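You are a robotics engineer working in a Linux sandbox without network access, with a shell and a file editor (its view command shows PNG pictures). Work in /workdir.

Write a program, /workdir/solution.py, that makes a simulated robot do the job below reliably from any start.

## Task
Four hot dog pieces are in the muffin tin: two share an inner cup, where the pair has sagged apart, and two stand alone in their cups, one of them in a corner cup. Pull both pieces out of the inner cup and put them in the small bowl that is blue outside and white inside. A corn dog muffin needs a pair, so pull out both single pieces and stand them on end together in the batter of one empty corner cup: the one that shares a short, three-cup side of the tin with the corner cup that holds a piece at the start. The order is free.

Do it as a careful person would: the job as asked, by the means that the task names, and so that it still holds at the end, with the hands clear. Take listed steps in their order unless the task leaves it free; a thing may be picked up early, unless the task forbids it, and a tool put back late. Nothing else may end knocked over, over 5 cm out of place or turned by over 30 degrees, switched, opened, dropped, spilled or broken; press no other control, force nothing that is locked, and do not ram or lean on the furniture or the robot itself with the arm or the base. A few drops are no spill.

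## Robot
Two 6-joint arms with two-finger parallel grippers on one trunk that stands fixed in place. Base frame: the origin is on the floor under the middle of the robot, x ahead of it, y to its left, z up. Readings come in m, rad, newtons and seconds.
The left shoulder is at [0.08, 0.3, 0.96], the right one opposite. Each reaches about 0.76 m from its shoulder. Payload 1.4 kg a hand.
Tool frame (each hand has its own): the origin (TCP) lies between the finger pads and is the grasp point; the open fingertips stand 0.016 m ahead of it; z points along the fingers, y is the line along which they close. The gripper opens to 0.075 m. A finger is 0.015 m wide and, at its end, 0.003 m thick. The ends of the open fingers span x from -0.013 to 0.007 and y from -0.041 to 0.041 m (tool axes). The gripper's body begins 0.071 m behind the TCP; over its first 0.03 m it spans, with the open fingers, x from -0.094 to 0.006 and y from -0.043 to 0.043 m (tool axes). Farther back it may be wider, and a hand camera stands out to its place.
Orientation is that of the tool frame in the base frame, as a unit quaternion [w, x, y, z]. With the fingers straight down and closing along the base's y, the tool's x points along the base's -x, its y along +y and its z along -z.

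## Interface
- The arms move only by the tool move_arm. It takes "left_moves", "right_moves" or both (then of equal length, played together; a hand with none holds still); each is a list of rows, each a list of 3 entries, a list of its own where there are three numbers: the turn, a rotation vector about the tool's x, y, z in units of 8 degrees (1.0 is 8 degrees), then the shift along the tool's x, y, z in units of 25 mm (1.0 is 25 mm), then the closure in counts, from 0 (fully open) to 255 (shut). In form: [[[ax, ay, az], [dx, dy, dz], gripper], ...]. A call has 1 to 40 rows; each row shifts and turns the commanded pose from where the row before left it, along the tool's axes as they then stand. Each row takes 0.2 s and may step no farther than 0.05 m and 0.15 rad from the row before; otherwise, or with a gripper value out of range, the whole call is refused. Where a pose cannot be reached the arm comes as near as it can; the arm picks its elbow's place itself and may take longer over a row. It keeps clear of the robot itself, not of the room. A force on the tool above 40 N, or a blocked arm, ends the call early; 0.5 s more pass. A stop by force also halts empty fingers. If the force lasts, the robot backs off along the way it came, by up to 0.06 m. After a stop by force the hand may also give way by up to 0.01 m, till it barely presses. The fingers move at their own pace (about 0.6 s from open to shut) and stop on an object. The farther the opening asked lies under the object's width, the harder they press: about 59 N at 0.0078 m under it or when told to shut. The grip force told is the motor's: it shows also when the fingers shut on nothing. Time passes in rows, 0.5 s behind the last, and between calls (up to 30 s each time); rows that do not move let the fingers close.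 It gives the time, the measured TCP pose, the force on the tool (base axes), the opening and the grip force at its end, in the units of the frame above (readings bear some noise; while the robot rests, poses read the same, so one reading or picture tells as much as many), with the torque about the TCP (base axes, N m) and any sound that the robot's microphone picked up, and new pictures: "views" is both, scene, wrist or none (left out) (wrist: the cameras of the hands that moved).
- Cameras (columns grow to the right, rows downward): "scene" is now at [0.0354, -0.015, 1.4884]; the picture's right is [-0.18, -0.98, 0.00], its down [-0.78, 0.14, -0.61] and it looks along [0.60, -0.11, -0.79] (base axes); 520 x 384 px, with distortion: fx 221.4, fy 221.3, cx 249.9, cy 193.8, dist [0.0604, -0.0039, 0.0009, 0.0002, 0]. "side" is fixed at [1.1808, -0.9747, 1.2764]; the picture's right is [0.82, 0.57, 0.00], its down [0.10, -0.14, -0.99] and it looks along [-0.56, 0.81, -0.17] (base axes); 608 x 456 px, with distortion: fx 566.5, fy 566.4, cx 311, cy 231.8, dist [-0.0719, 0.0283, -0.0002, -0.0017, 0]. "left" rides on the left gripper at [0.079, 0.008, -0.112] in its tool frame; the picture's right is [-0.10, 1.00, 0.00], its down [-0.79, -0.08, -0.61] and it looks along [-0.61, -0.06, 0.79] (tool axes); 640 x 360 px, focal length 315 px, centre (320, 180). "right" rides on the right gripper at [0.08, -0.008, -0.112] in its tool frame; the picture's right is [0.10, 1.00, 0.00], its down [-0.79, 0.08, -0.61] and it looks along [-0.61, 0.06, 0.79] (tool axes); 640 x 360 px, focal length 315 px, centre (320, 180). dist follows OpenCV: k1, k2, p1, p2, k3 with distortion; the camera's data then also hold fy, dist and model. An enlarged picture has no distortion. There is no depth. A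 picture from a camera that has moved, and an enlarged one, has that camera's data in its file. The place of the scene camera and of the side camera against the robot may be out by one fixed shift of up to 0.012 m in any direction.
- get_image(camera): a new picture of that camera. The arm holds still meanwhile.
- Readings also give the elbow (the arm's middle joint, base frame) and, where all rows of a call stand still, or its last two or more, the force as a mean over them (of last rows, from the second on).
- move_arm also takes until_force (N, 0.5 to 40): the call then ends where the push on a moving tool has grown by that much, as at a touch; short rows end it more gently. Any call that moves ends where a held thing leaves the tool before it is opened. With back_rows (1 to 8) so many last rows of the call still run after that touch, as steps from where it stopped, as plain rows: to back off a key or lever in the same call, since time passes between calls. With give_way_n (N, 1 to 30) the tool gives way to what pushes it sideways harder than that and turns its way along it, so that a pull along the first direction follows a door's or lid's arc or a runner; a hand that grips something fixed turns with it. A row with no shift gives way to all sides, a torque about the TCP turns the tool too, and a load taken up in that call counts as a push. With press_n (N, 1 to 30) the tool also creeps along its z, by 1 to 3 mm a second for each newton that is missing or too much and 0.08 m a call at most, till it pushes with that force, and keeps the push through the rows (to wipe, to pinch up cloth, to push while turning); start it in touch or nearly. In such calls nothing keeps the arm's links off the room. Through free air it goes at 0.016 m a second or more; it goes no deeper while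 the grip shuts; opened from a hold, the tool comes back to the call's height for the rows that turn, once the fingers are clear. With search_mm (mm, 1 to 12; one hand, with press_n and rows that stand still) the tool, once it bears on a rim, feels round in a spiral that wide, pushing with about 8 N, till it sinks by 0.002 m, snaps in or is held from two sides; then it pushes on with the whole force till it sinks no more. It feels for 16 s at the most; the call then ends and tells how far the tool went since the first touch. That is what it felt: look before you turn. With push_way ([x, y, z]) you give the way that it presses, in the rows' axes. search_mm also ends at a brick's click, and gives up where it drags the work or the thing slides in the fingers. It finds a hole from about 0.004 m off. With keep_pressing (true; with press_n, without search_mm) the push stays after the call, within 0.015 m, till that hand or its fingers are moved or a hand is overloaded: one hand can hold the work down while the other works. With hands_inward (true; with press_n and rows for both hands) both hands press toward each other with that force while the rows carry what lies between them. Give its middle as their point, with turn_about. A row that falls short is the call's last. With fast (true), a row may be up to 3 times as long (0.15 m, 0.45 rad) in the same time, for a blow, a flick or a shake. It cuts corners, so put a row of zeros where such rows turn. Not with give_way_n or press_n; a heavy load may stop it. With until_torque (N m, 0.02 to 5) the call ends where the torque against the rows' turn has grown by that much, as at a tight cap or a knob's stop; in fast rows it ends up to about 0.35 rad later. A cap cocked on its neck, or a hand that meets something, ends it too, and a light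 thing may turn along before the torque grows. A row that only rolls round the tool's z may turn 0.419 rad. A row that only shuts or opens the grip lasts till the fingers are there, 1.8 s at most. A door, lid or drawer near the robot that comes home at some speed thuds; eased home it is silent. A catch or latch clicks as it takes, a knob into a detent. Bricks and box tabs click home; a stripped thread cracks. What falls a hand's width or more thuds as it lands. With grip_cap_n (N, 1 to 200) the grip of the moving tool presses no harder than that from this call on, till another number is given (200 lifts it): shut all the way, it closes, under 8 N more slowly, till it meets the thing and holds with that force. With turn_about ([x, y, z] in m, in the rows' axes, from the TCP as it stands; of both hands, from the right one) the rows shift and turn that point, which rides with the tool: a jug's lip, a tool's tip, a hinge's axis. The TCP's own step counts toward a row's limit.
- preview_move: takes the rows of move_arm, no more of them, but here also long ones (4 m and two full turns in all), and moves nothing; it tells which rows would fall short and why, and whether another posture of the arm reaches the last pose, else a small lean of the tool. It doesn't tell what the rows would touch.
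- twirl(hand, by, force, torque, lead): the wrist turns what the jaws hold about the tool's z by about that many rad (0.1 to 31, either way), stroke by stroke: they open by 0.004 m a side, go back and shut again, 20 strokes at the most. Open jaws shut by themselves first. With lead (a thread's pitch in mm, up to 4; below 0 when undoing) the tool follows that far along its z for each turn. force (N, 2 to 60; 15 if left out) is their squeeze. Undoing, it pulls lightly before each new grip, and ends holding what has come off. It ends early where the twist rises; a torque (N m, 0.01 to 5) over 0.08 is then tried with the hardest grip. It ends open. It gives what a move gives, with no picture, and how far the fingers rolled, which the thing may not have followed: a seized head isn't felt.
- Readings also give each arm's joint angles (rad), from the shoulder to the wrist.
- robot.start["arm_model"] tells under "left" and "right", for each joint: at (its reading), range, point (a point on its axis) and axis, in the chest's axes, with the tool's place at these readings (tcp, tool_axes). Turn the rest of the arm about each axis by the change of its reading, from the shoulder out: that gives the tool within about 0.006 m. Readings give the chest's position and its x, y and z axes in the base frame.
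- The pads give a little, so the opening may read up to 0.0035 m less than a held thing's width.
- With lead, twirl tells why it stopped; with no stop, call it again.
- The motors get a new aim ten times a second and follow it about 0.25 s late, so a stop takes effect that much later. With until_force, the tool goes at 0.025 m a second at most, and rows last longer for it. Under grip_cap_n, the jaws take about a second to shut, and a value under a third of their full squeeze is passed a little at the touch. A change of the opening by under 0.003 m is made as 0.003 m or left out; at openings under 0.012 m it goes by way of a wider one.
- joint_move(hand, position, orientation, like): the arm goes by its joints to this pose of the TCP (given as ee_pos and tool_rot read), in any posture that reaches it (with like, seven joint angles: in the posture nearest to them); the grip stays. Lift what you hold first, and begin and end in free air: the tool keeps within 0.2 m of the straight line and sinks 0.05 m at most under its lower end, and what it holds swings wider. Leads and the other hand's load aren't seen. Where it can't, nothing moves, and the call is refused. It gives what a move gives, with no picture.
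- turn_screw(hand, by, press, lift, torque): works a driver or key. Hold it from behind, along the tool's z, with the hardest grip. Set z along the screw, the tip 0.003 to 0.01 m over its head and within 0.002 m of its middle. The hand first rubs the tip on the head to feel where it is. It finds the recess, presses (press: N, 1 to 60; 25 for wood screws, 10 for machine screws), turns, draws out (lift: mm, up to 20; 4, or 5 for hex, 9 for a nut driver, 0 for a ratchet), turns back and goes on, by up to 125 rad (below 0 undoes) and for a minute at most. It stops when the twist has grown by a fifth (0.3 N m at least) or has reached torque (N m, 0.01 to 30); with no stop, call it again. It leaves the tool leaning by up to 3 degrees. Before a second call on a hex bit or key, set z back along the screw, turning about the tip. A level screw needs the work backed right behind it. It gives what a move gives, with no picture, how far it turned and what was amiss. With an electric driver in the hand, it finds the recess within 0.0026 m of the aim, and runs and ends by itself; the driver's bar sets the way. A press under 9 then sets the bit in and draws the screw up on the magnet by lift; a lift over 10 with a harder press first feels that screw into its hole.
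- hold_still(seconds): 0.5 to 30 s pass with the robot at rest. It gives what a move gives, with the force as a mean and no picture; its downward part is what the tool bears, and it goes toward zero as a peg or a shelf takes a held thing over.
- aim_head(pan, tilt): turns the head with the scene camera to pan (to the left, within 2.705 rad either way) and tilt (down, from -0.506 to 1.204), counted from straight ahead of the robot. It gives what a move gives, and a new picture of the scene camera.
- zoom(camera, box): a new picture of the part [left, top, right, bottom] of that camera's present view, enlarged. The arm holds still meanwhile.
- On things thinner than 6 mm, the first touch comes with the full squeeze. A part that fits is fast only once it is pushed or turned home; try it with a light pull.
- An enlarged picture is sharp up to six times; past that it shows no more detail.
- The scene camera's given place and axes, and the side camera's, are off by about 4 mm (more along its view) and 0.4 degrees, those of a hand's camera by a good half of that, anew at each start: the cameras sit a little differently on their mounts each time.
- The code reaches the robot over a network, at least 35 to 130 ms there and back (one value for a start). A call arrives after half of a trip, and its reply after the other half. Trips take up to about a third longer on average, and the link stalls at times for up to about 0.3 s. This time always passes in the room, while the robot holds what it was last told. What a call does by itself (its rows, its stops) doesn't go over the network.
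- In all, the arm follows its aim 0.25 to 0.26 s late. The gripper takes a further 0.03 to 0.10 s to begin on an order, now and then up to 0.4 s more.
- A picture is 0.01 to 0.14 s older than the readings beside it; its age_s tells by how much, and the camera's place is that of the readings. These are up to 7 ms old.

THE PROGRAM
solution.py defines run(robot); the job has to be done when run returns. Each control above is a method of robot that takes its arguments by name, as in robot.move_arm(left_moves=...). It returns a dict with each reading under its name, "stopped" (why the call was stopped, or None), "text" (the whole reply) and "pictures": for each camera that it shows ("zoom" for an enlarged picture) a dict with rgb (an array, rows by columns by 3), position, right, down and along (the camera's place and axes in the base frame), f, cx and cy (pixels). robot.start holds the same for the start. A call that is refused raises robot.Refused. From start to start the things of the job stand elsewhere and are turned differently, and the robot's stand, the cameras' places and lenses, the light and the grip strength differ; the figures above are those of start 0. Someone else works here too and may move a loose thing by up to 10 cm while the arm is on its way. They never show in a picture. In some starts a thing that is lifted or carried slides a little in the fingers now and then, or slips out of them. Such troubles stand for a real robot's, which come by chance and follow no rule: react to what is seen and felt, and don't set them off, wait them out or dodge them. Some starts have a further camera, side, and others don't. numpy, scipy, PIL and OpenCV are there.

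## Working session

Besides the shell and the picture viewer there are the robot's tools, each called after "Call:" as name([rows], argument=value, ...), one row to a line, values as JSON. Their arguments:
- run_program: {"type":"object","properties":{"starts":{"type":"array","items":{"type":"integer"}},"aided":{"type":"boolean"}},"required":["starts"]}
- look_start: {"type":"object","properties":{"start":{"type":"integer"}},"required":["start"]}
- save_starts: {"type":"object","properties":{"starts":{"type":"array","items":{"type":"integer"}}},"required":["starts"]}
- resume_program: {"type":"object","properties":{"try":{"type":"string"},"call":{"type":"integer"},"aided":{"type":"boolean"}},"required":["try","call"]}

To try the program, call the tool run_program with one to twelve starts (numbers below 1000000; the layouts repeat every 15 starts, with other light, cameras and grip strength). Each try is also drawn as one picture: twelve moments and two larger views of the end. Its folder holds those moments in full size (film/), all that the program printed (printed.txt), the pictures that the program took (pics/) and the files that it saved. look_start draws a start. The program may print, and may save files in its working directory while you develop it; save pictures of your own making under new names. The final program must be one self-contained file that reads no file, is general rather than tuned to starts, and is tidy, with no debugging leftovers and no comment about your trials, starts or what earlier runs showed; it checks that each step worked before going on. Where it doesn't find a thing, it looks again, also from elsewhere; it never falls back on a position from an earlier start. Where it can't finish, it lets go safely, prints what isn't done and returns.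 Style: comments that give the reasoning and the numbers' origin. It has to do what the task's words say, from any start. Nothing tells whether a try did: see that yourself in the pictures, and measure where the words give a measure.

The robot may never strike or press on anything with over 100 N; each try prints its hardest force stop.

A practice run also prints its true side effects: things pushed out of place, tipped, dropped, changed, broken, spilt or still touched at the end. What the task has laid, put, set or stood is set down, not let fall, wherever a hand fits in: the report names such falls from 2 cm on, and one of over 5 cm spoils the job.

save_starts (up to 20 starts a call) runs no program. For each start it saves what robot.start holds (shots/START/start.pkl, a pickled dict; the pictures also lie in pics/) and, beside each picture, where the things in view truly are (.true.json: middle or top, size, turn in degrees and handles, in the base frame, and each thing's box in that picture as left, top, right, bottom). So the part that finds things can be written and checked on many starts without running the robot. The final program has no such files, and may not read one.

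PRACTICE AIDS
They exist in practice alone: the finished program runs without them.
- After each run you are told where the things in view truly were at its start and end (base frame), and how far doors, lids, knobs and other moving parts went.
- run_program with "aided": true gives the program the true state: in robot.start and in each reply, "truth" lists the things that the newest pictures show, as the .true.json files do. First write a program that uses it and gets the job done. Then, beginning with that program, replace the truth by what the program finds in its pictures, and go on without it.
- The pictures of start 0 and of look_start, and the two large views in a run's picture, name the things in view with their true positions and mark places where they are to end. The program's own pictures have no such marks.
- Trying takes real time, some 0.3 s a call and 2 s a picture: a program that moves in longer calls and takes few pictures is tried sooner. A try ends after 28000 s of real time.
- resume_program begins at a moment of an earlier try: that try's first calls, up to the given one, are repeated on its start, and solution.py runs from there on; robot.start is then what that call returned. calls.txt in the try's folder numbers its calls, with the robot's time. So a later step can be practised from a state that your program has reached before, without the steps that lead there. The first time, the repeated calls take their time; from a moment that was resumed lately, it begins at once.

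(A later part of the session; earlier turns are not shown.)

```bash
cd /workdir && ls && cat build.sh && wc -l src/*.py && cat src/head.py src/see.py
```

```text
an1.py
an2.py
an3.py
an4.py
an5.py
build.sh
dat.py
e1.py
e2.py
e3.py
e4.py
e5.py
e6.py
flt.py
kin.py
lib0.py
m1.py
mont.py
my
pics
runs
shots
solution.py
src
start0
t1.py
t2.py
t3.py
vis.py
#!/bin/bash
cd /workdir
cat src/head.py src/see.py src/ctl.py src/job.py src/act.py > solution.py
[ "$1" = final ] || cat src/dbg.py >> solution.py
[ "$1" = fault ] && sed -i 's/^FAULT = False/FAULT = True/' solution.py
python3 -c "import ast;ast.parse(open('solution.py').read())"; python3 -m pyflakes solution.py 2>/dev/null | head
  352 src/act.py
  226 src/ctl.py
  166 src/ctl_old.py
  109 src/dbg.py
   49 src/head.py
  208 src/job.py
  412 src/see.py
 1522 total
from contextlib import suppress

import numpy as np
import cv2
from scipy import ndimage
from scipy.optimize import least_squares, linear_sum_assignment
from scipy.spatial.transform import Rotation

UP = np.array([0.0, 0.0, 1.0])

WORKTOP = 0.91
TIN_TOP = WORKTOP + 0.031
TIN_HALF = np.array([0.172, 0.138])
CUPS = np.array([[x, y, 0] for x in (-0.126, -0.042, 0.042, 0.126) for y in (-0.087, 0, 0.087)])
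CUP_RIM = 0.0345
CUP_FLOOR = WORKTOP + 0.002
BATTER = TIN_TOP + 0.004
BOWL_RIM = 0.074
BOWL_TOP = WORKTOP + 0.067
BOWL_FLOOR = WORKTOP + 0.007
PIECE_HALF = np.array([0.010, 0.0048, 0.010])
PIECE_LENGTH = 0.056

OPEN = 0.075


def turn(vector):
    return cv2.Rodrigues(np.asarray(vector, float))[0]


def turn_vector(matrix):
    return Rotation.from_matrix(matrix).as_rotvec()


def unit(vector):
    return vector / (np.linalg.norm(vector, axis=-1, keepdims=True) + 1e-12)


def size(vector):
    return np.linalg.norm(vector, axis=-1)


def level(angle):
    return np.stack([np.cos(angle), np.sin(angle), 0 * angle], -1)


def heading(vector):
    return np.arctan2(vector[..., 1], vector[..., 0])


class View:
    def __init__(self, picture):
        self.rgb = np.asarray(picture["rgb"]).astype(np.float32)
        self.p = np.array(picture["position"], float)
        self.R = Rotation.from_matrix(np.c_[picture["right"], picture["down"], picture["along"]]).as_matrix()
        self.f = float(picture["f"])
        self.centre = np.array([picture["cx"], picture["cy"]]) - 0.5
        self.dist = picture.get("dist")
        self.free = np.ones(self.rgb.shape[:2], np.float32)
        log = np.log(cv2.GaussianBlur(self.rgb, (0, 0), 0.7) + 10)
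        r, g, b = np.moveaxis(log, -1, 0)
        red = (r - g) - 0.35 * np.maximum(g - b, 0)
        self.red = np.clip((red - np.median(red[g > np.median(g)]) - 0.12) / 0.16, 0, 1)
        self.yellow = np.clip(g - b - 0.5 * np.maximum(r - g - 0.3, 0), 0, 0.7)
        self.blue = np.clip(b - r + 0.25, 0, 0.8)
        log = np.log(cv2.GaussianBlur(self.rgb, (0, 0), 0.8) + 25)
        gx, gy = (cv2.Sobel(log, cv2.CV_32F, *d, scale=1 / 8) for d in ((1, 0), (0, 1)))
        edges = np.stack([(gx * gx).mean(2), (gx * gy).mean(2), (gy * gy).mean(2)], -1)
        self.edges = edges / (edges[..., :1] + edges[..., 2:] + 0.04 ** 2)

    def displace(self, R, t):
        self.p, self.R = R @ self.p + t, R @ self.R

    def project(self, points):
        d = (points - self.p) @ self.R
        xy = d[..., :2] / np.maximum(d[..., 2:], 1e-3)
        if self.dist is not None:
            r2 = np.minimum((xy ** 2).sum(-1, keepdims=True), 4)
            xy = xy * (1 + self.dist[0] * r2 + self.dist[1] * r2 ** 2)
        return xy * self.f + self.centre

    def rays(self, pixels):
        xy = (pixels - self.centre) / self.f
        return unit(np.concatenate([xy, np.ones_like(xy[..., :1])], -1) @ self.R.T)

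    def outward(self, points, out):
        here = self.project(points)
        along = self.project(points + 0.001 * np.cross(UP, out)) - here
        normal = unit(np.stack([along[..., 1], -along[..., 0]], -1))
        per_mm = ((self.project(points + 0.001 * out) - here) * normal).sum(-1, keepdims=True)
        return normal * np.sign(per_mm), np.abs(per_mm)


def sample(image, pixels):
    shape, count = pixels.shape[:-1], pixels.size // 2
    flat = np.zeros(((count // 1024 + 1) * 1024, 2), np.float32)
    flat[:count] = np.clip(pixels.reshape(-1, 2), -1e4, 1e4)
    values = cv2.remap(image, flat.reshape(-1, 1024, 2), None, cv2.INTER_LINEAR)
    return values.reshape((-1,) + image.shape[2:])[:count].reshape(shape + image.shape[2:])


def edge_across(edges, pixels, normal):
    e = sample(edges, pixels)
    return e[..., 0] * normal[..., 0] ** 2 + 2 * e[..., 1] * normal[..., 0] * normal[..., 1] + e[..., 2] * normal[..., 1] ** 2


def blur(image, sigma):
    return cv2.GaussianBlur(image, (0, 0), sigma)


class Tin:
    def __init__(self, centre, yaw):
        self.centre, self.yaw = np.array([centre[0], centre[1], TIN_TOP]), yaw
        self.axes = turn(yaw * UP)
        self.cups = self.centre + CUPS @ self.axes.T

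    def rim(self, count):
        out = np.tile(level(np.arange(3 * count // 10) * 2 * np.pi / (3 * count // 10)), (12, 1))
        return np.repeat(self.cups, len(out) // 12, 0) + CUP_RIM * out, out

    def outside(self, points):
        return (np.abs((points - self.centre) @ self.axes)[..., :2] - TIN_HALF).max(-1)

    def cup_at(self, point):
        distances = size((self.cups - point)[:, :2])
        return int(distances.argmin()) if distances.min() < CUP_RIM else None

    def surface(self, points):
        offset = (points - self.centre) @ self.axes
        x, y = (np.abs(offset[..., k, None] - np.unique(CUPS[:, k])).min(-1) for k in (0, 1))
        return TIN_TOP - np.clip(1.5 * (CUP_RIM - 0.007 - np.hypot(x, y)), 0, 0.008)

    def probes(self, view):
        rim, out = self.rim(40)
        return rim, out, rim - 0.0195 * out - 0.005 * UP, rim + 0.0075 * out, view.yellow


class Bowl:
    def __init__(self, centre):
        self.centre = np.array([centre[0], centre[1], BOWL_TOP])

    def rim(self, count):
        out = level(np.arange(count) * 2 * np.pi / count)
        return self.centre + BOWL_RIM * out, out

    def radius(self, points):
        return size((points - self.centre)[..., :2])

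    def floor(self, points):
        r = np.clip(self.radius(points), 0.03, BOWL_RIM) / BOWL_RIM
        return BOWL_TOP - (BOWL_TOP - BOWL_FLOOR) * np.sqrt((1 - r ** 2) / (1 - (0.03 / BOWL_RIM) ** 2))

    def red_area(self, view):
        inside = np.zeros_like(view.red)
        cv2.fillConvexPoly(inside, view.project(self.rim(40)[0]).astype(np.int32), 1)
        return (view.red * inside > 0.7).sum() * (size(self.centre - view.p) / view.f) ** 2

    def probes(self, view):
        rim, out = self.rim(60)
        facing = unit(view.p - self.centre) * [1, 1, 0]
        wall = level(heading(facing) + np.linspace(-1.1, 1.1, 60))
        near = self.centre + BOWL_RIM * wall
        return rim, out, near - 0.008 * UP, near - 0.008 * wall, view.blue


def misplacement(x, pivot):
    R = turn(x[3:])
    return R, pivot + x[:3] - R @ pivot


def search_rims(view, thing, pivot, spread, seed=0):
    rng = np.random.default_rng(seed)
    rim, out, coloured, plain, colour = thing.probes(view)
    normal, _ = view.outward(rim, out)
    points = np.stack([rim, rim + 0.0075 * out, coloured, plain]) - pivot
    mean, cov = np.zeros(6), np.diag(spread ** 2)
    for step, sigma in enumerate((4, 4, 3, 3, 2, 2, 1.5, 1.2, 1, 1)):
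        x = rng.multivariate_normal(mean, cov, 500 if step else 2500)
        turns = Rotation.from_rotvec(x[:, 3:]).as_matrix().transpose(0, 2, 1)
        pixels = view.project(points.reshape(-1, 3) @ turns + x[:, None, :3] + pivot).reshape(len(x), 4, -1, 2)
        edge = edge_across(blur(view.edges, sigma), pixels[:, :2], normal)
        tint = sample(blur(colour, sigma), pixels[:, 2:])
        free = sample(view.free, pixels)
        score = free[:, :2].min(1) * (edge[:, 0] - edge[:, 1]) + 0.4 * sigma * free[:, 2:].min(1) * (tint[:, 0] - tint[:, 1])
        best = x[np.argsort(0.1 * ((x / spread) ** 2).sum(1) - score.sum(1))[:50]]
        mean, cov = best.mean(0), 1.3 * np.cov(best.T) + np.diag((0.02 * spread) ** 2)
    return mean


def fit_rims(view, thing, pivot, spread, seed=0):
    x = search_rims(view, thing, pivot, spread, seed)
    rim, out = thing.rim(130)

    def seen_at(x):
        R, t = misplacement(x, pivot)
        return rim @ R.T + t

    for window in (7, 5, 4, 3, 2.5, 2.5):
        pixels = view.project(seen_at(x))
        normal, per_mm = view.outward(seen_at(x), out)
        offsets = np.linspace(-window, window, 21)
        lip, gap = np.maximum(0.6 * per_mm, 0.5), np.maximum(4.5 * per_mm, 2.5)

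        def edge(shifts):
            return np.mean([edge_across(view.edges, pixels[:, None] + (offsets + s)[..., None] * normal[:, None],
                                        normal[:, None]) for s in shifts], 0)

        strength = (edge([-lip, 0 * lip, lip]) - edge([gap, 1.4 * gap])) * np.exp(-0.5 * (offsets / window) ** 2)
        peak = strength.max(1)
        near = np.abs(offsets - offsets[strength.argmax(1), None]) < 0.8 * window
        weight = near * np.maximum(strength - 0.7 * peak[:, None], 0)
        found = pixels + (weight @ offsets / (weight.sum(1) + 1e-9))[:, None] * normal
        visible = (sample(view.free, pixels) > 0.99) & (sample(view.free, pixels + (1.4 * gap + window) * normal) > 0.99)
        used = visible & (peak > 0.1)

        def miss(x):
            return ((view.project(seen_at(x)) - found) * normal).sum(1) / (0.7 * np.hypot(1, per_mm[:, 0]))

        def residuals(x):
            r = miss(x)[used] * 2.5 / window
            return np.r_[np.sign(r) * np.sqrt(np.log1p(r ** 2) * peak[used]) * window / 5, x / spread]

        x = least_squares(residuals, x, x_scale=spread, max_nfev=15).x
    quality = (used & (np.abs(miss(x)) < 1.2)).sum() / max(visible.sum(), 40)
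    return misplacement(x, pivot), quality


def worktop_grid(height):
    x, y = np.mgrid[0.25:0.92:0.004, -0.8:0.8:0.004]
    return np.stack([x, y, np.full_like(x, height)], -1)


def spot_tin(view):
    grid = worktop_grid(TIN_TOP)
    yellow = blur(sample(view.yellow, view.project(grid)), 2.0)
    lands = np.array([[x, y, 0] for x in (-0.084, 0, 0.084) for y in (-0.125, -0.0435, 0.0435, 0.125)])
    padded, (rows, columns) = np.pad(yellow, 50), yellow.shape
    best = -np.inf, None
    for yaw in np.radians(np.arange(-90, 90, 3)):
        cups, between = (np.stack([padded[i:i + rows, j:j + columns] for i, j, _ in
                                   np.round(p @ turn(yaw * UP).T / 0.004).astype(int) + 50]) for p in (CUPS, lands))
        score = cups.mean(0) - cups.std(0) - between.mean(0) - between.std(0)
        if score.max() > best[0]:
            best = score.max(), Tin(grid.reshape(-1, 3)[score.argmax()], yaw)
    return best


def spot_bowls(view):
    grid = worktop_grid(BOWL_TOP)
    wall = level(heading(view.p - grid)[..., None] + np.linspace(-0.9, 0.9, 9))
    near = grid[..., None, :] + BOWL_RIM * wall
    outside = sample(view.blue, view.project(near - 0.009 * UP))
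    inside = sample(view.blue, view.project(near - 0.02 * wall))
    score = (outside - inside).mean(-1) - 0.5 * outside.std(-1)
    peaks = np.flatnonzero((score == ndimage.maximum_filter(score, 31)) & (score > 0.02))
    return [(score.flat[k], Bowl(grid.reshape(-1, 3)[k])) for k in peaks[np.argsort(-score.flat[peaks])[:4]]]


class Piece:
    def __init__(self, top, up, face, length=PIECE_LENGTH):
        self.top, self.up, self.length = np.array(top), unit(up), length
        self.face = unit(face - (face @ self.up) * self.up)
        self.axes = np.c_[np.cross(self.face, self.up), self.face, self.up]
        self.foot = self.at(length)
        self.middle = self.at(length / 2)
        self.lean = np.arccos(min(abs(self.up[2]), 1))

    def at(self, depth):
        return self.top - np.multiply.outer(depth, self.up)

    def displaced(self, R, t):
        return Piece(R @ self.top + t, R @ self.up, R @ self.face, self.length)

    def reversed(self):
        return Piece(self.foot, -self.up, self.face, self.length)

    def half_width(self, direction):
        return size(direction @ self.axes[:, :2] * PIECE_HALF[:2])

    def varied(self, x):
        axes = self.axes @ turn(x[3:6])
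        return Piece(self.top + x[:3], axes[:, 2], axes[:, 1], self.length + x[6])

    def distance(self, points):
        depth = np.clip((self.top - points) @ self.up, 0.005, self.length - 0.005)
        offset = (points - self.at(depth)) @ self.axes
        offset[..., 0] = np.maximum(np.abs(offset[..., 0]) - 0.005, 0)
        return size(offset) - 0.005

    def outline(self, view, pixels):
        ends = self.at(np.array([PIECE_HALF[2], self.length - PIECE_HALF[2]]))
        top, foot, *spokes = view.project(np.r_[ends, ends[0] + (self.axes * PIECE_HALF).T])
        spokes = np.array(spokes) - top
        scale = np.linalg.cholesky(np.linalg.inv(spokes.T @ spokes + 0.01 * np.eye(2)))
        u, line = (pixels - top) @ scale, (foot - top) @ scale
        share = np.clip(u @ line / (line @ line + 1e-9), 0, 1)
        return size(u - share[:, None] * line), ends[0] + share[:, None] * (ends[1] - ends[0])


class Counter:
    def __init__(self, tin, bowl):
        self.tin, self.bowl = tin, bowl

    def height(self, points):
        z = np.where(self.tin.outside(points) < 0.003, self.tin.surface(points), WORKTOP)
        return np.where(self.bowl.radius(points) < BOWL_RIM, self.bowl.floor(points), z)

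    def clearance(self, points):
        r, z = self.bowl.radius(points), points[..., 2]
        tin = np.maximum(self.tin.outside(points), z - self.tin.surface(points))
        angle = np.linspace(0.45, np.pi / 2, 16)
        profile = np.c_[BOWL_RIM * np.sin(angle), BOWL_TOP - 0.066 * np.cos(angle)]
        wall = size(np.stack([r, np.where(r > BOWL_RIM, np.maximum(z, BOWL_TOP), z)], -1)[..., None, :] - profile)
        return np.min([z - WORKTOP, tin, wall.min(-1) - 0.005], 0)

    def hidden(self, view, points):
        steps = points[:, None] + unit(view.p - points)[:, None] * np.arange(0, 0.12, 0.004)[:, None]
        in_bowl = self.bowl.radius(steps[:, :1]) < BOWL_RIM
        through_wall = (in_bowl != (self.bowl.radius(steps) < BOWL_RIM)) & (steps[..., 2] < BOWL_TOP)
        in_tin = (self.tin.outside(steps) < 0) & (steps[..., 2] < BATTER - 0.001)
        return (through_wall | in_tin).any(1)


def cover(reach, softness):
    return 0.5 + 0.5 * np.tanh((1 - reach) / softness)


def fit_piece(piece, views, counter, spread, others=()):
    x = np.zeros(7)
    for margin, softness in ((0.014, 0.6), (0.008, 0.35), (0.006, 0.25)):
        now, patches = piece.varied(x), []
        for view in views:
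            per_m = view.f / size(now.middle - view.p)
            ends, pad = view.project(np.array([now.top, now.foot])), (0.01 + margin) * per_m
            low, high = np.clip([ends.min(0) - pad, ends.max(0) + pad], 0, view.red.shape[::-1])
            step = 0.0012 * per_m
            pixels = np.mgrid[low[0]:high[0] + 1:step, low[1]:high[1] + 1:step].reshape(2, -1).T
            reach, points = now.outline(view, pixels)
            keep = (reach < 1 + margin / 0.005) & (sample(view.free, pixels) > 0.99)
            keep[keep] = (sample(view.red, pixels[keep]) > 0.7) | ~counter.hidden(view, points[keep] - 0.003 * UP)
            pixels = pixels[keep]
            behind = np.zeros(len(pixels))
            for other in others:
                if (other.middle - view.p) @ view.R[:, 2] > 0.06:
                    behind = np.maximum(behind, cover(other.outline(view, pixels)[0], softness))
            patches.append((view, pixels, sample(view.red, pixels), behind))

        def residuals(x):
            now = piece.varied(x)
            return np.concatenate([0.4 * (np.maximum(cover(now.outline(view, pixels)[0], softness), behind) - red)
                                   for view, pixels, red, behind in patches] + [x / spread])

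        x = least_squares(residuals, x, x_scale=spread, max_nfev=12).x
    now, hits = piece.varied(x), []
    for view, pixels, red, behind in patches:
        inside = now.outline(view, pixels)[0] < 1
        own = behind < 0.3
        hits.append([(red * inside)[own].sum(), np.maximum(red, inside)[own].sum()])
    shared, either = np.sum(hits, 0)
    return now, shared / max(either, 120 * len(views))


LOOSE = np.array([0.01, 0.01, 0.01, 0.5, 0.5, 0.8, 0.006])
NEAR = np.array([0.005, 0.005, 0.005, 0.2, 0.2, 0.3, 0.004])


def red_points(views, counter, centre, radius):
    x, y, z = np.mgrid[-radius:radius:0.0025, -radius:radius:0.0025, WORKTOP + 0.002:WORKTOP + 0.085:0.0025]
    points = np.stack([x + centre[0], y + centre[1], z], -1).reshape(-1, 3)
    points = points[sum(sample(view.red * view.free, view.project(points)) > 0.5 for view in views) >= 2]
    points = points[(points[:, 2] > counter.height(points)) & (counter.bowl.radius(points) > BOWL_RIM - 0.025)]
    for view in views:
        pixels = view.project(points)
        in_sight = (sample(view.free, pixels) > 0.99) & ~counter.hidden(view, points + 0.003 * UP)
        points = points[~in_sight | (sample(view.red, pixels) > 0.5)]
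    return points


def rests(piece, counter):
    axis = piece.at(np.linspace(0, piece.length, 12))
    in_bowl = counter.bowl.radius(piece.middle) < BOWL_RIM - 0.005
    return not in_bowl and (axis[:, 2] - counter.height(axis)).min() < 0.012


def find_pieces(views, counter, centre, radius, expected=()):
    def refit(pieces, spread, least):
        pieces = list(pieces)
        matches = [0] * len(pieces)
        for k in 2 * list(range(len(pieces))):
            pieces[k], matches[k] = fit_piece(pieces[k], views, counter, spread, pieces[:k] + pieces[k + 1:])
        if matches and min(matches) < least:
            del pieces[np.argmin(matches)]
            return refit(pieces, spread, least)
        return pieces

    points, pieces = red_points(views, counter, centre, radius), refit(expected, NEAR, 0.72)
    sure = len(pieces)
    for piece in pieces:
        points = points[piece.distance(points) > 0.005]
    for _ in range(12):
        if len(points) < 25:
            break
        sparse = points[::len(points) // 400 + 1]
        crowd = (size(sparse[:, None] - sparse) < 0.012).sum(1)
        near = size(points - sparse[crowd.argmax()]) < 0.025
        fits = [fit_piece(guess, views, counter, LOOSE, pieces) for guess in guesses(points[near], counter)]
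        piece, match = max(fits, key=lambda fit: fit[1])
        explained = piece.distance(points) < 0.005
        if match > 0.5 and explained.sum() > 20 and rests(piece, counter):
            pieces.append(piece if piece.up[2] > 0 else piece.reversed())
            points = points[~explained]
        else:
            points = points[~near]
    return pieces if len(pieces) == sure else refit(pieces, NEAR, 0.5)


def guesses(cluster, counter):
    middle = cluster.mean(0)
    long_way = np.linalg.svd(cluster - middle, full_matrices=False)[2][0]
    long_way *= np.sign(long_way[2])
    found = [Piece(middle + long_way * ((cluster - middle) @ long_way).max(), long_way, UP + [0, 0.1, 0])]
    cup = counter.tin.cup_at(middle - 0.01 * long_way)
    if cup is not None:
        up = unit(middle - counter.tin.cups[cup] + 0.06 * UP)
        top = middle + up * ((cluster - middle) @ up).max()
        found += [Piece(top, up, level(np.array(angle))) for angle in (0.5, 1.6, 2.7)]
    return found


def finger_corners(width, side):
    corners = np.array([[0.007, 0, 0.016], [0.001, 0, 0.016], [0.007, 0.003, 0.016], [0.001, 0.003, 0.016], [-0.015, 0, 0],
                        [0.007, 0, -0.062], [0.007, 0.024, -0.062], [-0.07, 0, -0.062], [-0.07, 0.024, -0.062]])
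    return (corners + [0, width / 2, 0]) * [1, side, 1]


def mask_fingers(view, p, R, width):
    for side in (1, -1):
        outline = cv2.convexHull(view.project(p + finger_corners(width, side) @ R.T).astype(np.int32))
        cv2.fillConvexPoly(view.free, outline, 0)
        cv2.polylines(view.free, [outline], True, 0, 9)
    view.free[int(view.project(p + R @ [0.007, 0, -0.055])[1]):] = 0


def find_fingertip(picture, guess):
    corner = np.round(guess).astype(int) - 20
    grey = picture[corner[1]:corner[1] + 44, corner[0]:corner[0] + 41]
    finger, behind = np.percentile(grey[-12:], 20), np.percentile(grey[:12], 30)
    labels, _ = ndimage.label(grey < 0.55 * finger + 0.45 * behind)
    if behind < 1.8 * finger + 10 or not labels[-1].any():
        return None
    rows, columns = np.nonzero(labels == np.bincount(labels[-1][labels[-1] > 0]).argmax())
    pointed = rows.min() > 2 and np.ptp(columns[rows < rows.min() + 8]) < 20
    return corner + [columns[rows < rows.min() + 3].mean(), rows.min() - 0.5] if pointed else None


def mount_error(view, brightest, p, R):
    tips = p + np.array([[0.007, side * (OPEN / 2 + 0.0019), 0.016] for side in (1, -1)]) @ R.T
    found = [find_fingertip(brightest, guess) for guess in view.project(tips)]
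    if any(pixel is None for pixel in found):
        return None
    return least_squares(lambda x: np.r_[(view.project(tips - R @ x) - found).ravel(), x / 0.004], np.zeros(3), x_scale=0.001).x
```

```bash
cd /workdir && cat src/ctl.py
```

```text
def tool_axes(yaw, tilt):
    ahead, side = level(np.asarray(yaw)), level(np.asarray(yaw) + np.pi / 2)
    fingers = np.sin(tilt)[..., None] * ahead - np.cos(tilt)[..., None] * UP
    return np.stack([np.cross(side, fingers), side, fingers], -1)


class Arm:
    JOINTS = [0, 1, 3, 4, 5, 6]

    def __init__(self, start, side):
        model = start["arm_model"][side]
        chest = np.array(start["chest position"])
        self.rest = np.array(model["at"])[self.JOINTS]
        self.points = np.array(model["point"])[self.JOINTS] + chest
        self.axes = unit(np.array(model["axis"])[self.JOINTS])
        self.cross = [np.cross(np.eye(3), axis) for axis in self.axes]
        self.tcp = np.array(model["tcp"]) + chest
        self.tool = Rotation.from_matrix(np.array(model["tool_axes"]).T).as_matrix()
        limits = np.array(model["range"])[self.JOINTS]
        self.low, self.high = limits[:, 0] + 0.05, limits[:, 1] - 0.05
        self.low[2] = 0.5

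    def chain(self, q):
        R, t, points, axes = np.tile(np.eye(3), (len(q), 1, 1)), 0, [], []
        for point, axis, K, angle in zip(self.points, self.axes, self.cross, (q - self.rest).T[..., None, None]):
            points.append(R @ point + t)
            axes.append(R @ axis)
            R = R @ (np.eye(3) + np.sin(angle) * K + (1 - np.cos(angle)) * K @ K)
            t = points[-1] - R @ point
        return R @ self.tcp + t, R @ self.tool, np.stack(points, 1), np.stack(axes, 1)

    def pose(self, q):
        p, R = self.chain(q[None])[:2]
        return p[0], R[0]

    def solve(self, p, R, q):
        q = np.tile(np.clip(q, self.low, self.high), (len(p), 1))
        for _ in range(30):
            here, axes_now, points, axes = self.chain(q)
            error = np.c_[p - here, 0.04 * turn_vector(R @ axes_now.transpose(0, 2, 1))]
            J = np.concatenate([np.cross(axes, here[:, None] - points), 0.04 * axes], 2)
            for _ in range(2):
                step = np.linalg.solve(J @ J.transpose(0, 2, 1) + 2e-5 * np.eye(6), J @ error[..., None])[..., 0]
                J[((q <= self.low) & (step < 0)) | ((q >= self.high) & (step > 0))] = 0
            largest = np.abs(step).max(1, keepdims=True)
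            if largest.max() < 2e-4:
                break
            q = np.clip(q + step * 0.3 / np.maximum(largest, 0.3), self.low, self.high)
        return q, size(error)


class Setback(Exception):
    pass


THIN_ASKS = [0.0081, 0.0078, 0.0074, 0.0069]
WIDE_ASKS = [0.0190, 0.0178, 0.0165]
HOVER = WORKTOP + 0.14
PLAY = np.array([0.003, 0.014, 0.008, 0.007, 0.004, 0.004])


class Hand:
    def __init__(self, robot, side):
        self.robot, self.side, self.arm = robot, side, Arm(robot.start, side)
        self.sign = 1 if side == "left" else -1
        self.shoulder = self.arm.points[0]
        self.shift, self.twist = np.zeros(3), np.eye(3)
        self.mount, self.brightest = np.zeros(3), 0
        self.closure = 0
        self.read(robot.start)
        self.aim = self.sent_aim = self.arm.pose(self.q)
        self.trim, self.way, self.downward = np.zeros((3, 6))

    def read(self, reply):
        self.q = np.array(reply[self.side + "_joint angles"])[Arm.JOINTS]
        w, x, y, z = reply[self.side + "_tool_rot"]
        self.read_p = np.array(reply[self.side + "_ee_pos"])
        self.read_R = Rotation.from_quat([x, y, z, w]).as_matrix()
        self.width = reply[self.side + "_width"]
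        self.squeeze = reply[self.side + "_grasp_force"]

    @property
    def p(self):
        return self.read_p + self.shift

    @property
    def R(self):
        return self.read_R @ self.twist

    def joints_for(self, p, R):
        return self.arm.solve(p - self.shift, R @ self.twist.T, self.q)

    def send(self, rows, **options):
        try:
            reply = self.robot.move_arm(**{self.side + "_moves": rows}, **options)
        except self.robot.Refused as refusal:
            self.aim = self.sent_aim
            raise Setback(f"the {self.side} arm refused a move: {refusal}") from None
        self.read(reply)
        self.sent_aim = self.aim
        if reply["stopped"] or any("out of reach" in key for key in reply):
            self.aim = self.sent_aim = self.read_p, self.read_R
            raise Setback(reply["stopped"] or f"a pose is out of the {self.side} arm's reach")
        return reply

    def rows_to(self, p, R):
        p0, R0 = self.aim
        spin = turn_vector(R0.T @ R)
        count = int(max(size(p - p0) / 0.045, size(spin) / 0.14)) + 1
        self.aim = p, R
        return [[(np.degrees(spin) / count / 8).tolist(), ((p - p0) @ R0 @ turn(spin * i / count) / count / 0.025).tolist(),
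                 self.closure] for i in range(count)]

    def path(self, poses, step):
        path, p0, R0 = [], self.p, self.R
        for p, R in poses:
            spin = turn_vector(R0.T @ R)
            count = int(max(size(p - p0) / step, size(spin) / min(0.12, 6 * step))) + 1
            path += [(p0 + s * (p - p0), R0 @ turn(s * spin)) for s in np.arange(1, count + 1) / count]
            p0, R0 = p, R
        return self.joints_for(*map(np.array, zip(*path)))[0]

    def follow(self, path, ways=0):
        rows, anchor = [], self.q
        for q in path:
            moving = np.abs(q - anchor) > 0.002
            self.way = np.where(ways, ways, np.where(moving, np.sign(q - anchor), self.way))
            anchor = np.where(moving, q, anchor)
            lead = q + self.way * PLAY + self.trim
            rows += self.rows_to(*self.arm.pose(np.clip(lead, self.arm.low - 0.025, self.arm.high + 0.025)))
            if len(rows) > 30:
                self.send(rows)
                rows = []
        if rows:
            self.send(rows)

    def move(self, *poses, step=0.03):
        self.trim = np.zeros(6)
        self.follow(self.path(poses, step))

    def creep(self, p, R, heights=(0.001, 0, 0)):
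        for height in heights:
            if self.p[2] - p[2] > max(height, 0.0012):
                path = self.path([(p + height * UP, R)], 0.005)
                self.follow(path, self.downward)
                self.trim = self.trim + 0.6 * np.clip(path[-1] - self.q, -0.015, 0.015)

    def lower(self, p, R):
        above, there = self.joints_for(np.array([p + 0.012 * UP, p]), np.array([R, R]))[0]
        self.downward = np.sign(there - above) * (np.abs(there - above) > 0.005)
        for _ in range(3):
            self.move((p + 0.03 * UP, R), step=0.015)
            self.creep(p, R, (0.018, 0.009, 0.003, 0.001, 0, 0))
            if self.p[2] - p[2] > -0.0025:
                break

    def rise(self):
        p, R = self.p, self.R
        if p[2] < HOVER - 0.035:
            self.move((p + 0.03 * UP, R), step=0.006)
        if p[2] < HOVER - 0.01:
            self.move((np.r_[p[:2], HOVER], R), step=0.015)

    def jaws(self, *widths):
        closures = [int(round(255 * (1 - np.clip(width / OPEN, 0, 1)))) for width in widths]
        self.closure = closures[-1]
        try:
            self.send([[[0, 0, 0], [0, 0, 0], closure] for closure in closures])
        except Setback:
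            with suppress(Setback):
                self.send([[[0, 0, 0], [0, 0, 0], self.closure]])

    def narrow(self, width):
        self.jaws(*np.arange(self.width - 0.005, width + 0.003, -0.005), width)

    def steady_squeeze(self):
        for _ in range(6):
            width, squeeze = self.width, self.squeeze
            self.read(self.robot.hold_still(seconds=0.5))
            if abs(self.width - width) < 0.0005 and abs(self.squeeze - squeeze) < 2.5 and not 20 < squeeze < 45:
                break
        return self.squeeze

    def pinch(self, across):
        asks = THIN_ASKS if not across else WIDE_ASKS + THIN_ASKS
        if not across:
            self.narrow(asks[0] + 0.0047)
            if self.squeeze > 16 and self.steady_squeeze() > 16:
                asks = WIDE_ASKS + THIN_ASKS
        for ask in asks:
            for _ in range(3):
                if abs(self.width - ask - 0.0047) > 0.002:
                    self.narrow(ask + 0.0047)
                self.jaws(ask)
                if self.squeeze < 45 and self.steady_squeeze() < 18:
                    break
                ask += 0.0006
            if self.squeeze > 3:
                return
        raise Setback("the fingers met nothing")

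    def view(self):
        reply = self.send([[[0, 0, 0], [0, 0, 0], self.closure]], views="wrist")
        view = View(reply["pictures"][self.side])
        if self.width > OPEN - 0.001:
            self.brightest = np.maximum(self.brightest, view.rgb.mean(2))
            error = mount_error(view, self.brightest, self.read_p, self.read_R)
            if error is not None:
                self.mount = error
        view.p += self.read_R @ self.mount
        R = self.R @ self.read_R.T
        view.displace(R, self.p - R @ self.read_p)
        mask_fingers(view, self.p, self.R, self.width)
        return view

    def register(self, view, thing, spread, least):
        for seed in range(3):
            (R, t), quality = fit_rims(view, thing, self.p, spread, seed)
            p = R.T @ (self.p - t)
            if quality > least and size(p - self.p) < 3.5 * spread[0]:
                view.displace(R.T, -R.T @ t)
                self.shift, self.twist = p - self.read_p, self.read_R.T @ R.T @ self.R
                return True
        return False
```

```bash
cd /workdir && cat src/job.py
```

```text
TIP = np.array([0.007, 0, 0.016])
CAMERA = np.array([0.079, 0, -0.112])
TILTS = np.radians(np.arange(10, 66, 2.5))
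SWINGS = np.radians(np.arange(-52.5, 53, 7.5))
FINGER_POINTS = 64
UPRIGHT = 0.35
FLAT = 0.95


def pad_point(depth):
    return np.array([0.004, 0, 0.016]) - np.multiply.outer(depth, [0.37, 0, 0.93])


def hand_points(width):
    back = np.array([0, 0.006, 0.013, 0.022, 0.033, 0.046, 0.06, 0.078])
    fingers = [np.c_[x, side * (width / 2 + thickness), 0.016 - back] for side in (1, -1)
               for x in (0.007 + 0 * back, 0.001 - 0.9 * back) for thickness in (0 * back, 0.003 + 0.27 * back)]
    body = [[0.006, y, z] for y in (-0.043, -0.02, 0, 0.02, 0.043) for z in (-0.071, -0.1, -0.13)]
    stalk = [[x, 0, -0.118] for x in (0.025, 0.045, 0.065)]
    camera = [[0.083, y, -0.118] for y in (-0.018, 0, 0.018)]
    points = np.concatenate(fingers + [body, stalk, camera])
    radii = 0.001 + 0.05 * size((points - TIP)[:, ::2])
    radii[-3:] += 0.014
    return points, radii


def grid(*values):
    return [v.ravel() for v in np.meshgrid(*values)]


def off_line(a, b):
    return np.abs((a - b + np.pi / 2) % np.pi - np.pi / 2)


def cheapest(cost, p, R):
    return cost.min(), p[cost.argmin()], R[cost.argmin()]


class Grasp:
    def __init__(self, hand, piece, p, R, opening, across):
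        self.hand, self.piece, self.p, self.R, self.opening, self.across = hand, piece, p, R, opening, across

    def held(self):
        piece, closing = self.piece, np.array([0.0, 1, 0])
        depth = piece.length if piece.lean < FLAT else 0.01
        pivot, up = (piece.at(depth) - self.p) @ self.R * [1, 0, 1], unit(piece.up @ self.R * [1, 0, 1])
        return Piece(pivot + depth * up, up, np.cross(up, closing) if self.across else closing, piece.length)


class Planner:
    def __init__(self, hands, counter):
        self.hands, self.counter = hands, counter
        self.pieces, self.pair, self.singles, self.goal = {}, [], [], None
        self.in_bowl = []

    def others(self, *names):
        return [piece for name, piece in self.pieces.items() if name not in names]

    def cup_of(self, piece):
        return self.counter.tin.cup_at(piece.at(0.7 * piece.length))

    def reach_cost(self, hand, p, R):
        q, miss = hand.joints_for(p, R)
        return np.where((miss < 0.001) & (q[:, 2] > 0.56), (np.maximum(0.85 - q[:, 2], 0) / 0.2) ** 2, np.inf)

    def pose_cost(self, cost, hand, p, R, width, pieces):
        cost = np.where(cost < 60, cost, np.inf)
        live = np.flatnonzero(np.isfinite(cost))
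        points, radii = hand_points(width)
        points = p[live, None] + points @ R[live].transpose(0, 2, 1)
        gaps = np.min([self.counter.clearance(points)] + [piece.distance(points) for piece in pieces], 0) - radii
        crowding = (np.maximum(0.015 - gaps[:, FINGER_POINTS:].min(1), 0) / 0.01) ** 2
        cost[live] += np.where(gaps.min(1) > -0.001, crowding, np.inf)
        live = np.isfinite(cost)
        if live.any():
            cost[live] += self.reach_cost(hand, p[live], R[live])
        return cost

    def headroom(self, p, R, width):
        points = p[:, None] + hand_points(width)[0][:FINGER_POINTS] @ R.transpose(0, 2, 1)
        return (points[..., 2] - self.counter.height(points)).min(1)

    def grasps(self, hand, piece, others, across, slack):
        yaw, tilt = grid(heading(piece.top - hand.shoulder) + SWINGS, TILTS)
        R, point = tool_axes(yaw, tilt), piece.at(0.01)
        sideways, forward = R[:, :, 1] @ piece.up, level(yaw) @ piece.up
        skew = np.arctan2(*np.abs(R[:, :, 1] @ piece.axes[:, :2]).T[::-1 if across else 1])
        cost = (skew / 0.5) ** 2 + (skew / 0.8) ** 8 + ((tilt - 0.6) / 0.5) ** 2 + 1.5 * across + 0.024 / slack - 1
        opening = slack + (0.02 if across else 0.01)
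        if piece.lean < FLAT:
            shift = np.clip(sideways * (piece.length - 0.015), -(OPEN - opening) / 2, (OPEN - opening) / 2)
            cost += (sideways * forward / 0.15) ** 2
        else:
            shift = np.zeros(len(R))
            cost += (sideways / 0.35) ** 2 + (sideways / 0.6) ** 8
        opening += 2 * abs(shift[cost.argmin()])
        shift = np.clip(shift, -abs(shift[cost.argmin()]), abs(shift[cost.argmin()]))
        margin = 0.003 if point[2] - self.counter.height(point) > 0.012 else 0.0005
        p, depth = np.zeros((len(R), 3)), np.zeros(len(R))
        for trial in (0.004, 0.006, 0.008, 0.01, 0.012, 0.014):
            there = point - shift[:, None] * R[:, :, 1] - R @ pad_point(trial)
            fits = (self.headroom(there, R, opening) > margin) | (depth == 0)
            p[fits], depth[fits] = there[fits], trial
        lift = np.maximum(margin - self.headroom(p, R, opening), 0)
        cost += ((0.014 - depth) / 0.012) ** 2 + (lift / 0.002) ** 2
        p += lift[:, None] * UP
        cost = self.pose_cost(cost, hand, p, R, opening, others)
        best = cost.reshape(len(TILTS), -1).argmin(1) + len(SWINGS) * np.arange(len(TILTS))
        return [(cost[k], Grasp(hand, piece, p[k], R[k], opening, across)) for k in best if np.isfinite(cost[k])]

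    def stand_pose(self, hand, name, held, cup):
        centre = self.counter.tin.cups[cup]
        mates = [piece for piece in self.others(name) if self.cup_of(piece) == cup]
        plumb = np.arctan2(-held.up[0], -held.up[2]) % (2 * np.pi)
        tilts = np.r_[plumb + np.radians([0, -4, 4, -8, 8]), TILTS[np.abs(TILTS - plumb) > 0.17]]
        yaw, tilt = grid(heading(centre - hand.shoulder) + SWINGS, tilts)
        R, side, lean = tool_axes(yaw, tilt), level(yaw + np.pi / 2), np.abs(tilt - plumb)
        cost = np.minimum((lean / 0.06) ** 2, 8 + 20 * lean) + (off_line(yaw, self.counter.tin.yaw) / 1.2) ** 2
        cost[lean > (0.25 if mates else 1.35)] = np.inf
        foot = np.tile(np.r_[centre[:2], CUP_FLOOR - 0.001], (len(R), 1))
        if mates:
            mate = mates[0].at(0.012)
            apart = 0.0105 + mates[0].half_width(side) + held.half_width(np.array([0, 1, 0]))
            foot[:, :2] = (mate - side * (apart * np.sign(side @ (mate - centre)))[:, None])[:, :2]
            cost += np.minimum((off_line(yaw + np.pi / 2, heading(mates[0].face)) / 0.25) ** 2, 3)
            cost += (np.maximum(size((foot - centre)[:, :2]) - 0.016, 0) / 0.003) ** 2
        else:
            leaning = lean > 0.2
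            foot[~leaning] += side[~leaning] * (0.01 if cup == self.goal and name in self.singles else 0)
            lean, half = np.clip(lean, 0.2, 1.35), held.half_width(np.cross(held.up, [0, 1, 0]))
            offset = np.clip(CUP_RIM - half / np.cos(lean) - (TIN_TOP - CUP_FLOOR) * np.tan(lean), -0.01, 0.012)
            foot[leaning] += (offset[:, None] * unit(R @ held.up * [1, 1, 0]))[leaning]
            over_rim = TIN_TOP + half / np.sin(lean) - (CUP_RIM - offset) / np.tan(lean)
            foot[leaning, 2] = np.maximum(over_rim, CUP_FLOOR)[leaning]
        p, opening = foot - R @ held.foot, 2 * held.half_width(np.array([0, 1, 0])) + 0.006
        p[:, 2] += np.maximum(0.001 - self.headroom(p, R, opening), 0)
        return cheapest(self.pose_cost(cost, hand, p, R, opening, [o for o in self.others(name) if o not in mates]), p, R)

    def bowl_pose(self, hand, name, held):
        bowl = self.counter.bowl
        yaw, tilt, back, aside = grid(heading(bowl.centre - hand.shoulder) + SWINGS[1::2], TILTS[::2], [0, 0.02], [-0.015, 0.015])
        R, opening = tool_axes(yaw, tilt), 2 * held.half_width(np.array([0, 1, 0])) + 0.015
        up = R @ held.up
        spot = bowl.centre - back[:, None] * level(yaw) + aside[:, None] * level(yaw + np.pi / 2)
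        p = spot - R @ held.at(0.75 * held.length)
        axis = p[:, None] + held.at(np.linspace(0, held.length, 5)) @ R.transpose(0, 2, 1)
        p[:, 2] -= (axis[..., 2] - bowl.floor(axis)).min(1) - 0.003 - 0.004 * size(up[:, :2])
        fall = np.maximum(0.006 - self.headroom(p, R, opening), 0)
        p[:, 2] += fall
        cost = np.minimum(size(up + 0.35 * level(yaw) - UP) / 0.5, 1.5) ** 2 + back / 0.02 + (fall / 0.008) ** 2
        for offset in self.in_bowl:
            cost += (np.maximum(0.02 - size((spot - bowl.centre - offset)[:, :2]), 0) / 0.01) ** 2
        return cheapest(self.pose_cost(cost, hand, p, R, opening, self.others(name)), p, R)

    def placing(self, hand, name, held, cup):
        return self.bowl_pose(hand, name, held) if cup is None else self.stand_pose(hand, name, held, cup)

    def route(self, name, piece, cup, hands):
        ends = [piece, piece.reversed()] if piece.lean > 1.35 else [piece]
        grasps = [grasp for hand in hands for end in ends for across in (False, True) for slack in (0.024, 0.012)
                  for grasp in self.grasps(hand, end, self.others(name), across, slack)]
        best, tried = (np.inf, None), set()
        for cost, grasp in sorted(grasps, key=lambda option: option[0]):
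            held = grasp.held()
            kind = grasp.hand, round(np.arctan2(held.up[0], held.up[2]) / 0.04)
            if cost < best[0] and kind not in tried:
                tried.add(kind)
                total = cost + self.placing(grasp.hand, name, held, cup)[0]
                if total < best[0]:
                    best = total, grasp
        return best

    def free_cups(self, name):
        tin = self.counter.tin
        free = [cup for cup in range(len(CUPS)) if all(piece.distance(tin.cups[cup]) > CUP_RIM for piece in self.others(name))]
        return sorted(free, key=lambda cup: max(size(tin.cups[cup] - hand.shoulder) for hand in self.hands))

    def plan(self, name):
        piece, target = self.pieces[name], self.goal if name in self.singles else None
        cost, grasp = self.route(name, piece, target, self.hands)
        best = cost, grasp, target
        for cup in self.free_cups(name)[:3]:
            if best[0] > 4 and cup != target:
                standing = Piece(np.r_[self.counter.tin.cups[cup][:2], CUP_FLOOR + piece.length], UP, np.array([0.0, 1, 0]), piece.length)
                onward = 2 + self.route(name, standing, target, self.hands)[0]
                if onward < best[0]:
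                    cost, grasp = self.route(name, piece, cup, self.hands)
                    if cost + onward < best[0]:
                        best = cost + onward, grasp, cup
        return best[1:]

    def press_plan(self):
        a, b = (self.pieces[name] for name in self.singles)
        between = (a.at(0.012) - b.at(0.012)) * [1, 1, 0]
        middle, plans = (a.at(0.012) + b.at(0.012)) / 2, []
        opening = min(size(between) + a.half_width(unit(between)) + b.half_width(unit(between)) + 0.024, OPEN)
        for hand in self.hands:
            yaw, tilt = grid(heading(middle - hand.shoulder) + SWINGS, TILTS)
            R = tool_axes(yaw, tilt)
            p = middle - R @ pad_point(0.014)
            p[:, 2] = TIN_TOP + 0.004 - (R @ TIP)[:, 2]
            cost = (level(yaw) @ between / 0.004) ** 2 + ((tilt - 0.6) / 0.5) ** 2
            cost += (off_line(yaw + np.pi / 2, heading(a.face + b.face * np.sign(a.face @ b.face))) / 0.6) ** 2
            plans.append((*cheapest(self.pose_cost(cost, hand, p, R, opening, []), p, R), hand))
        cost, p, R, hand = min(plans, key=lambda plan: plan[0])
        return Grasp(hand, None, p, R, opening, False) if np.isfinite(cost) else None
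```

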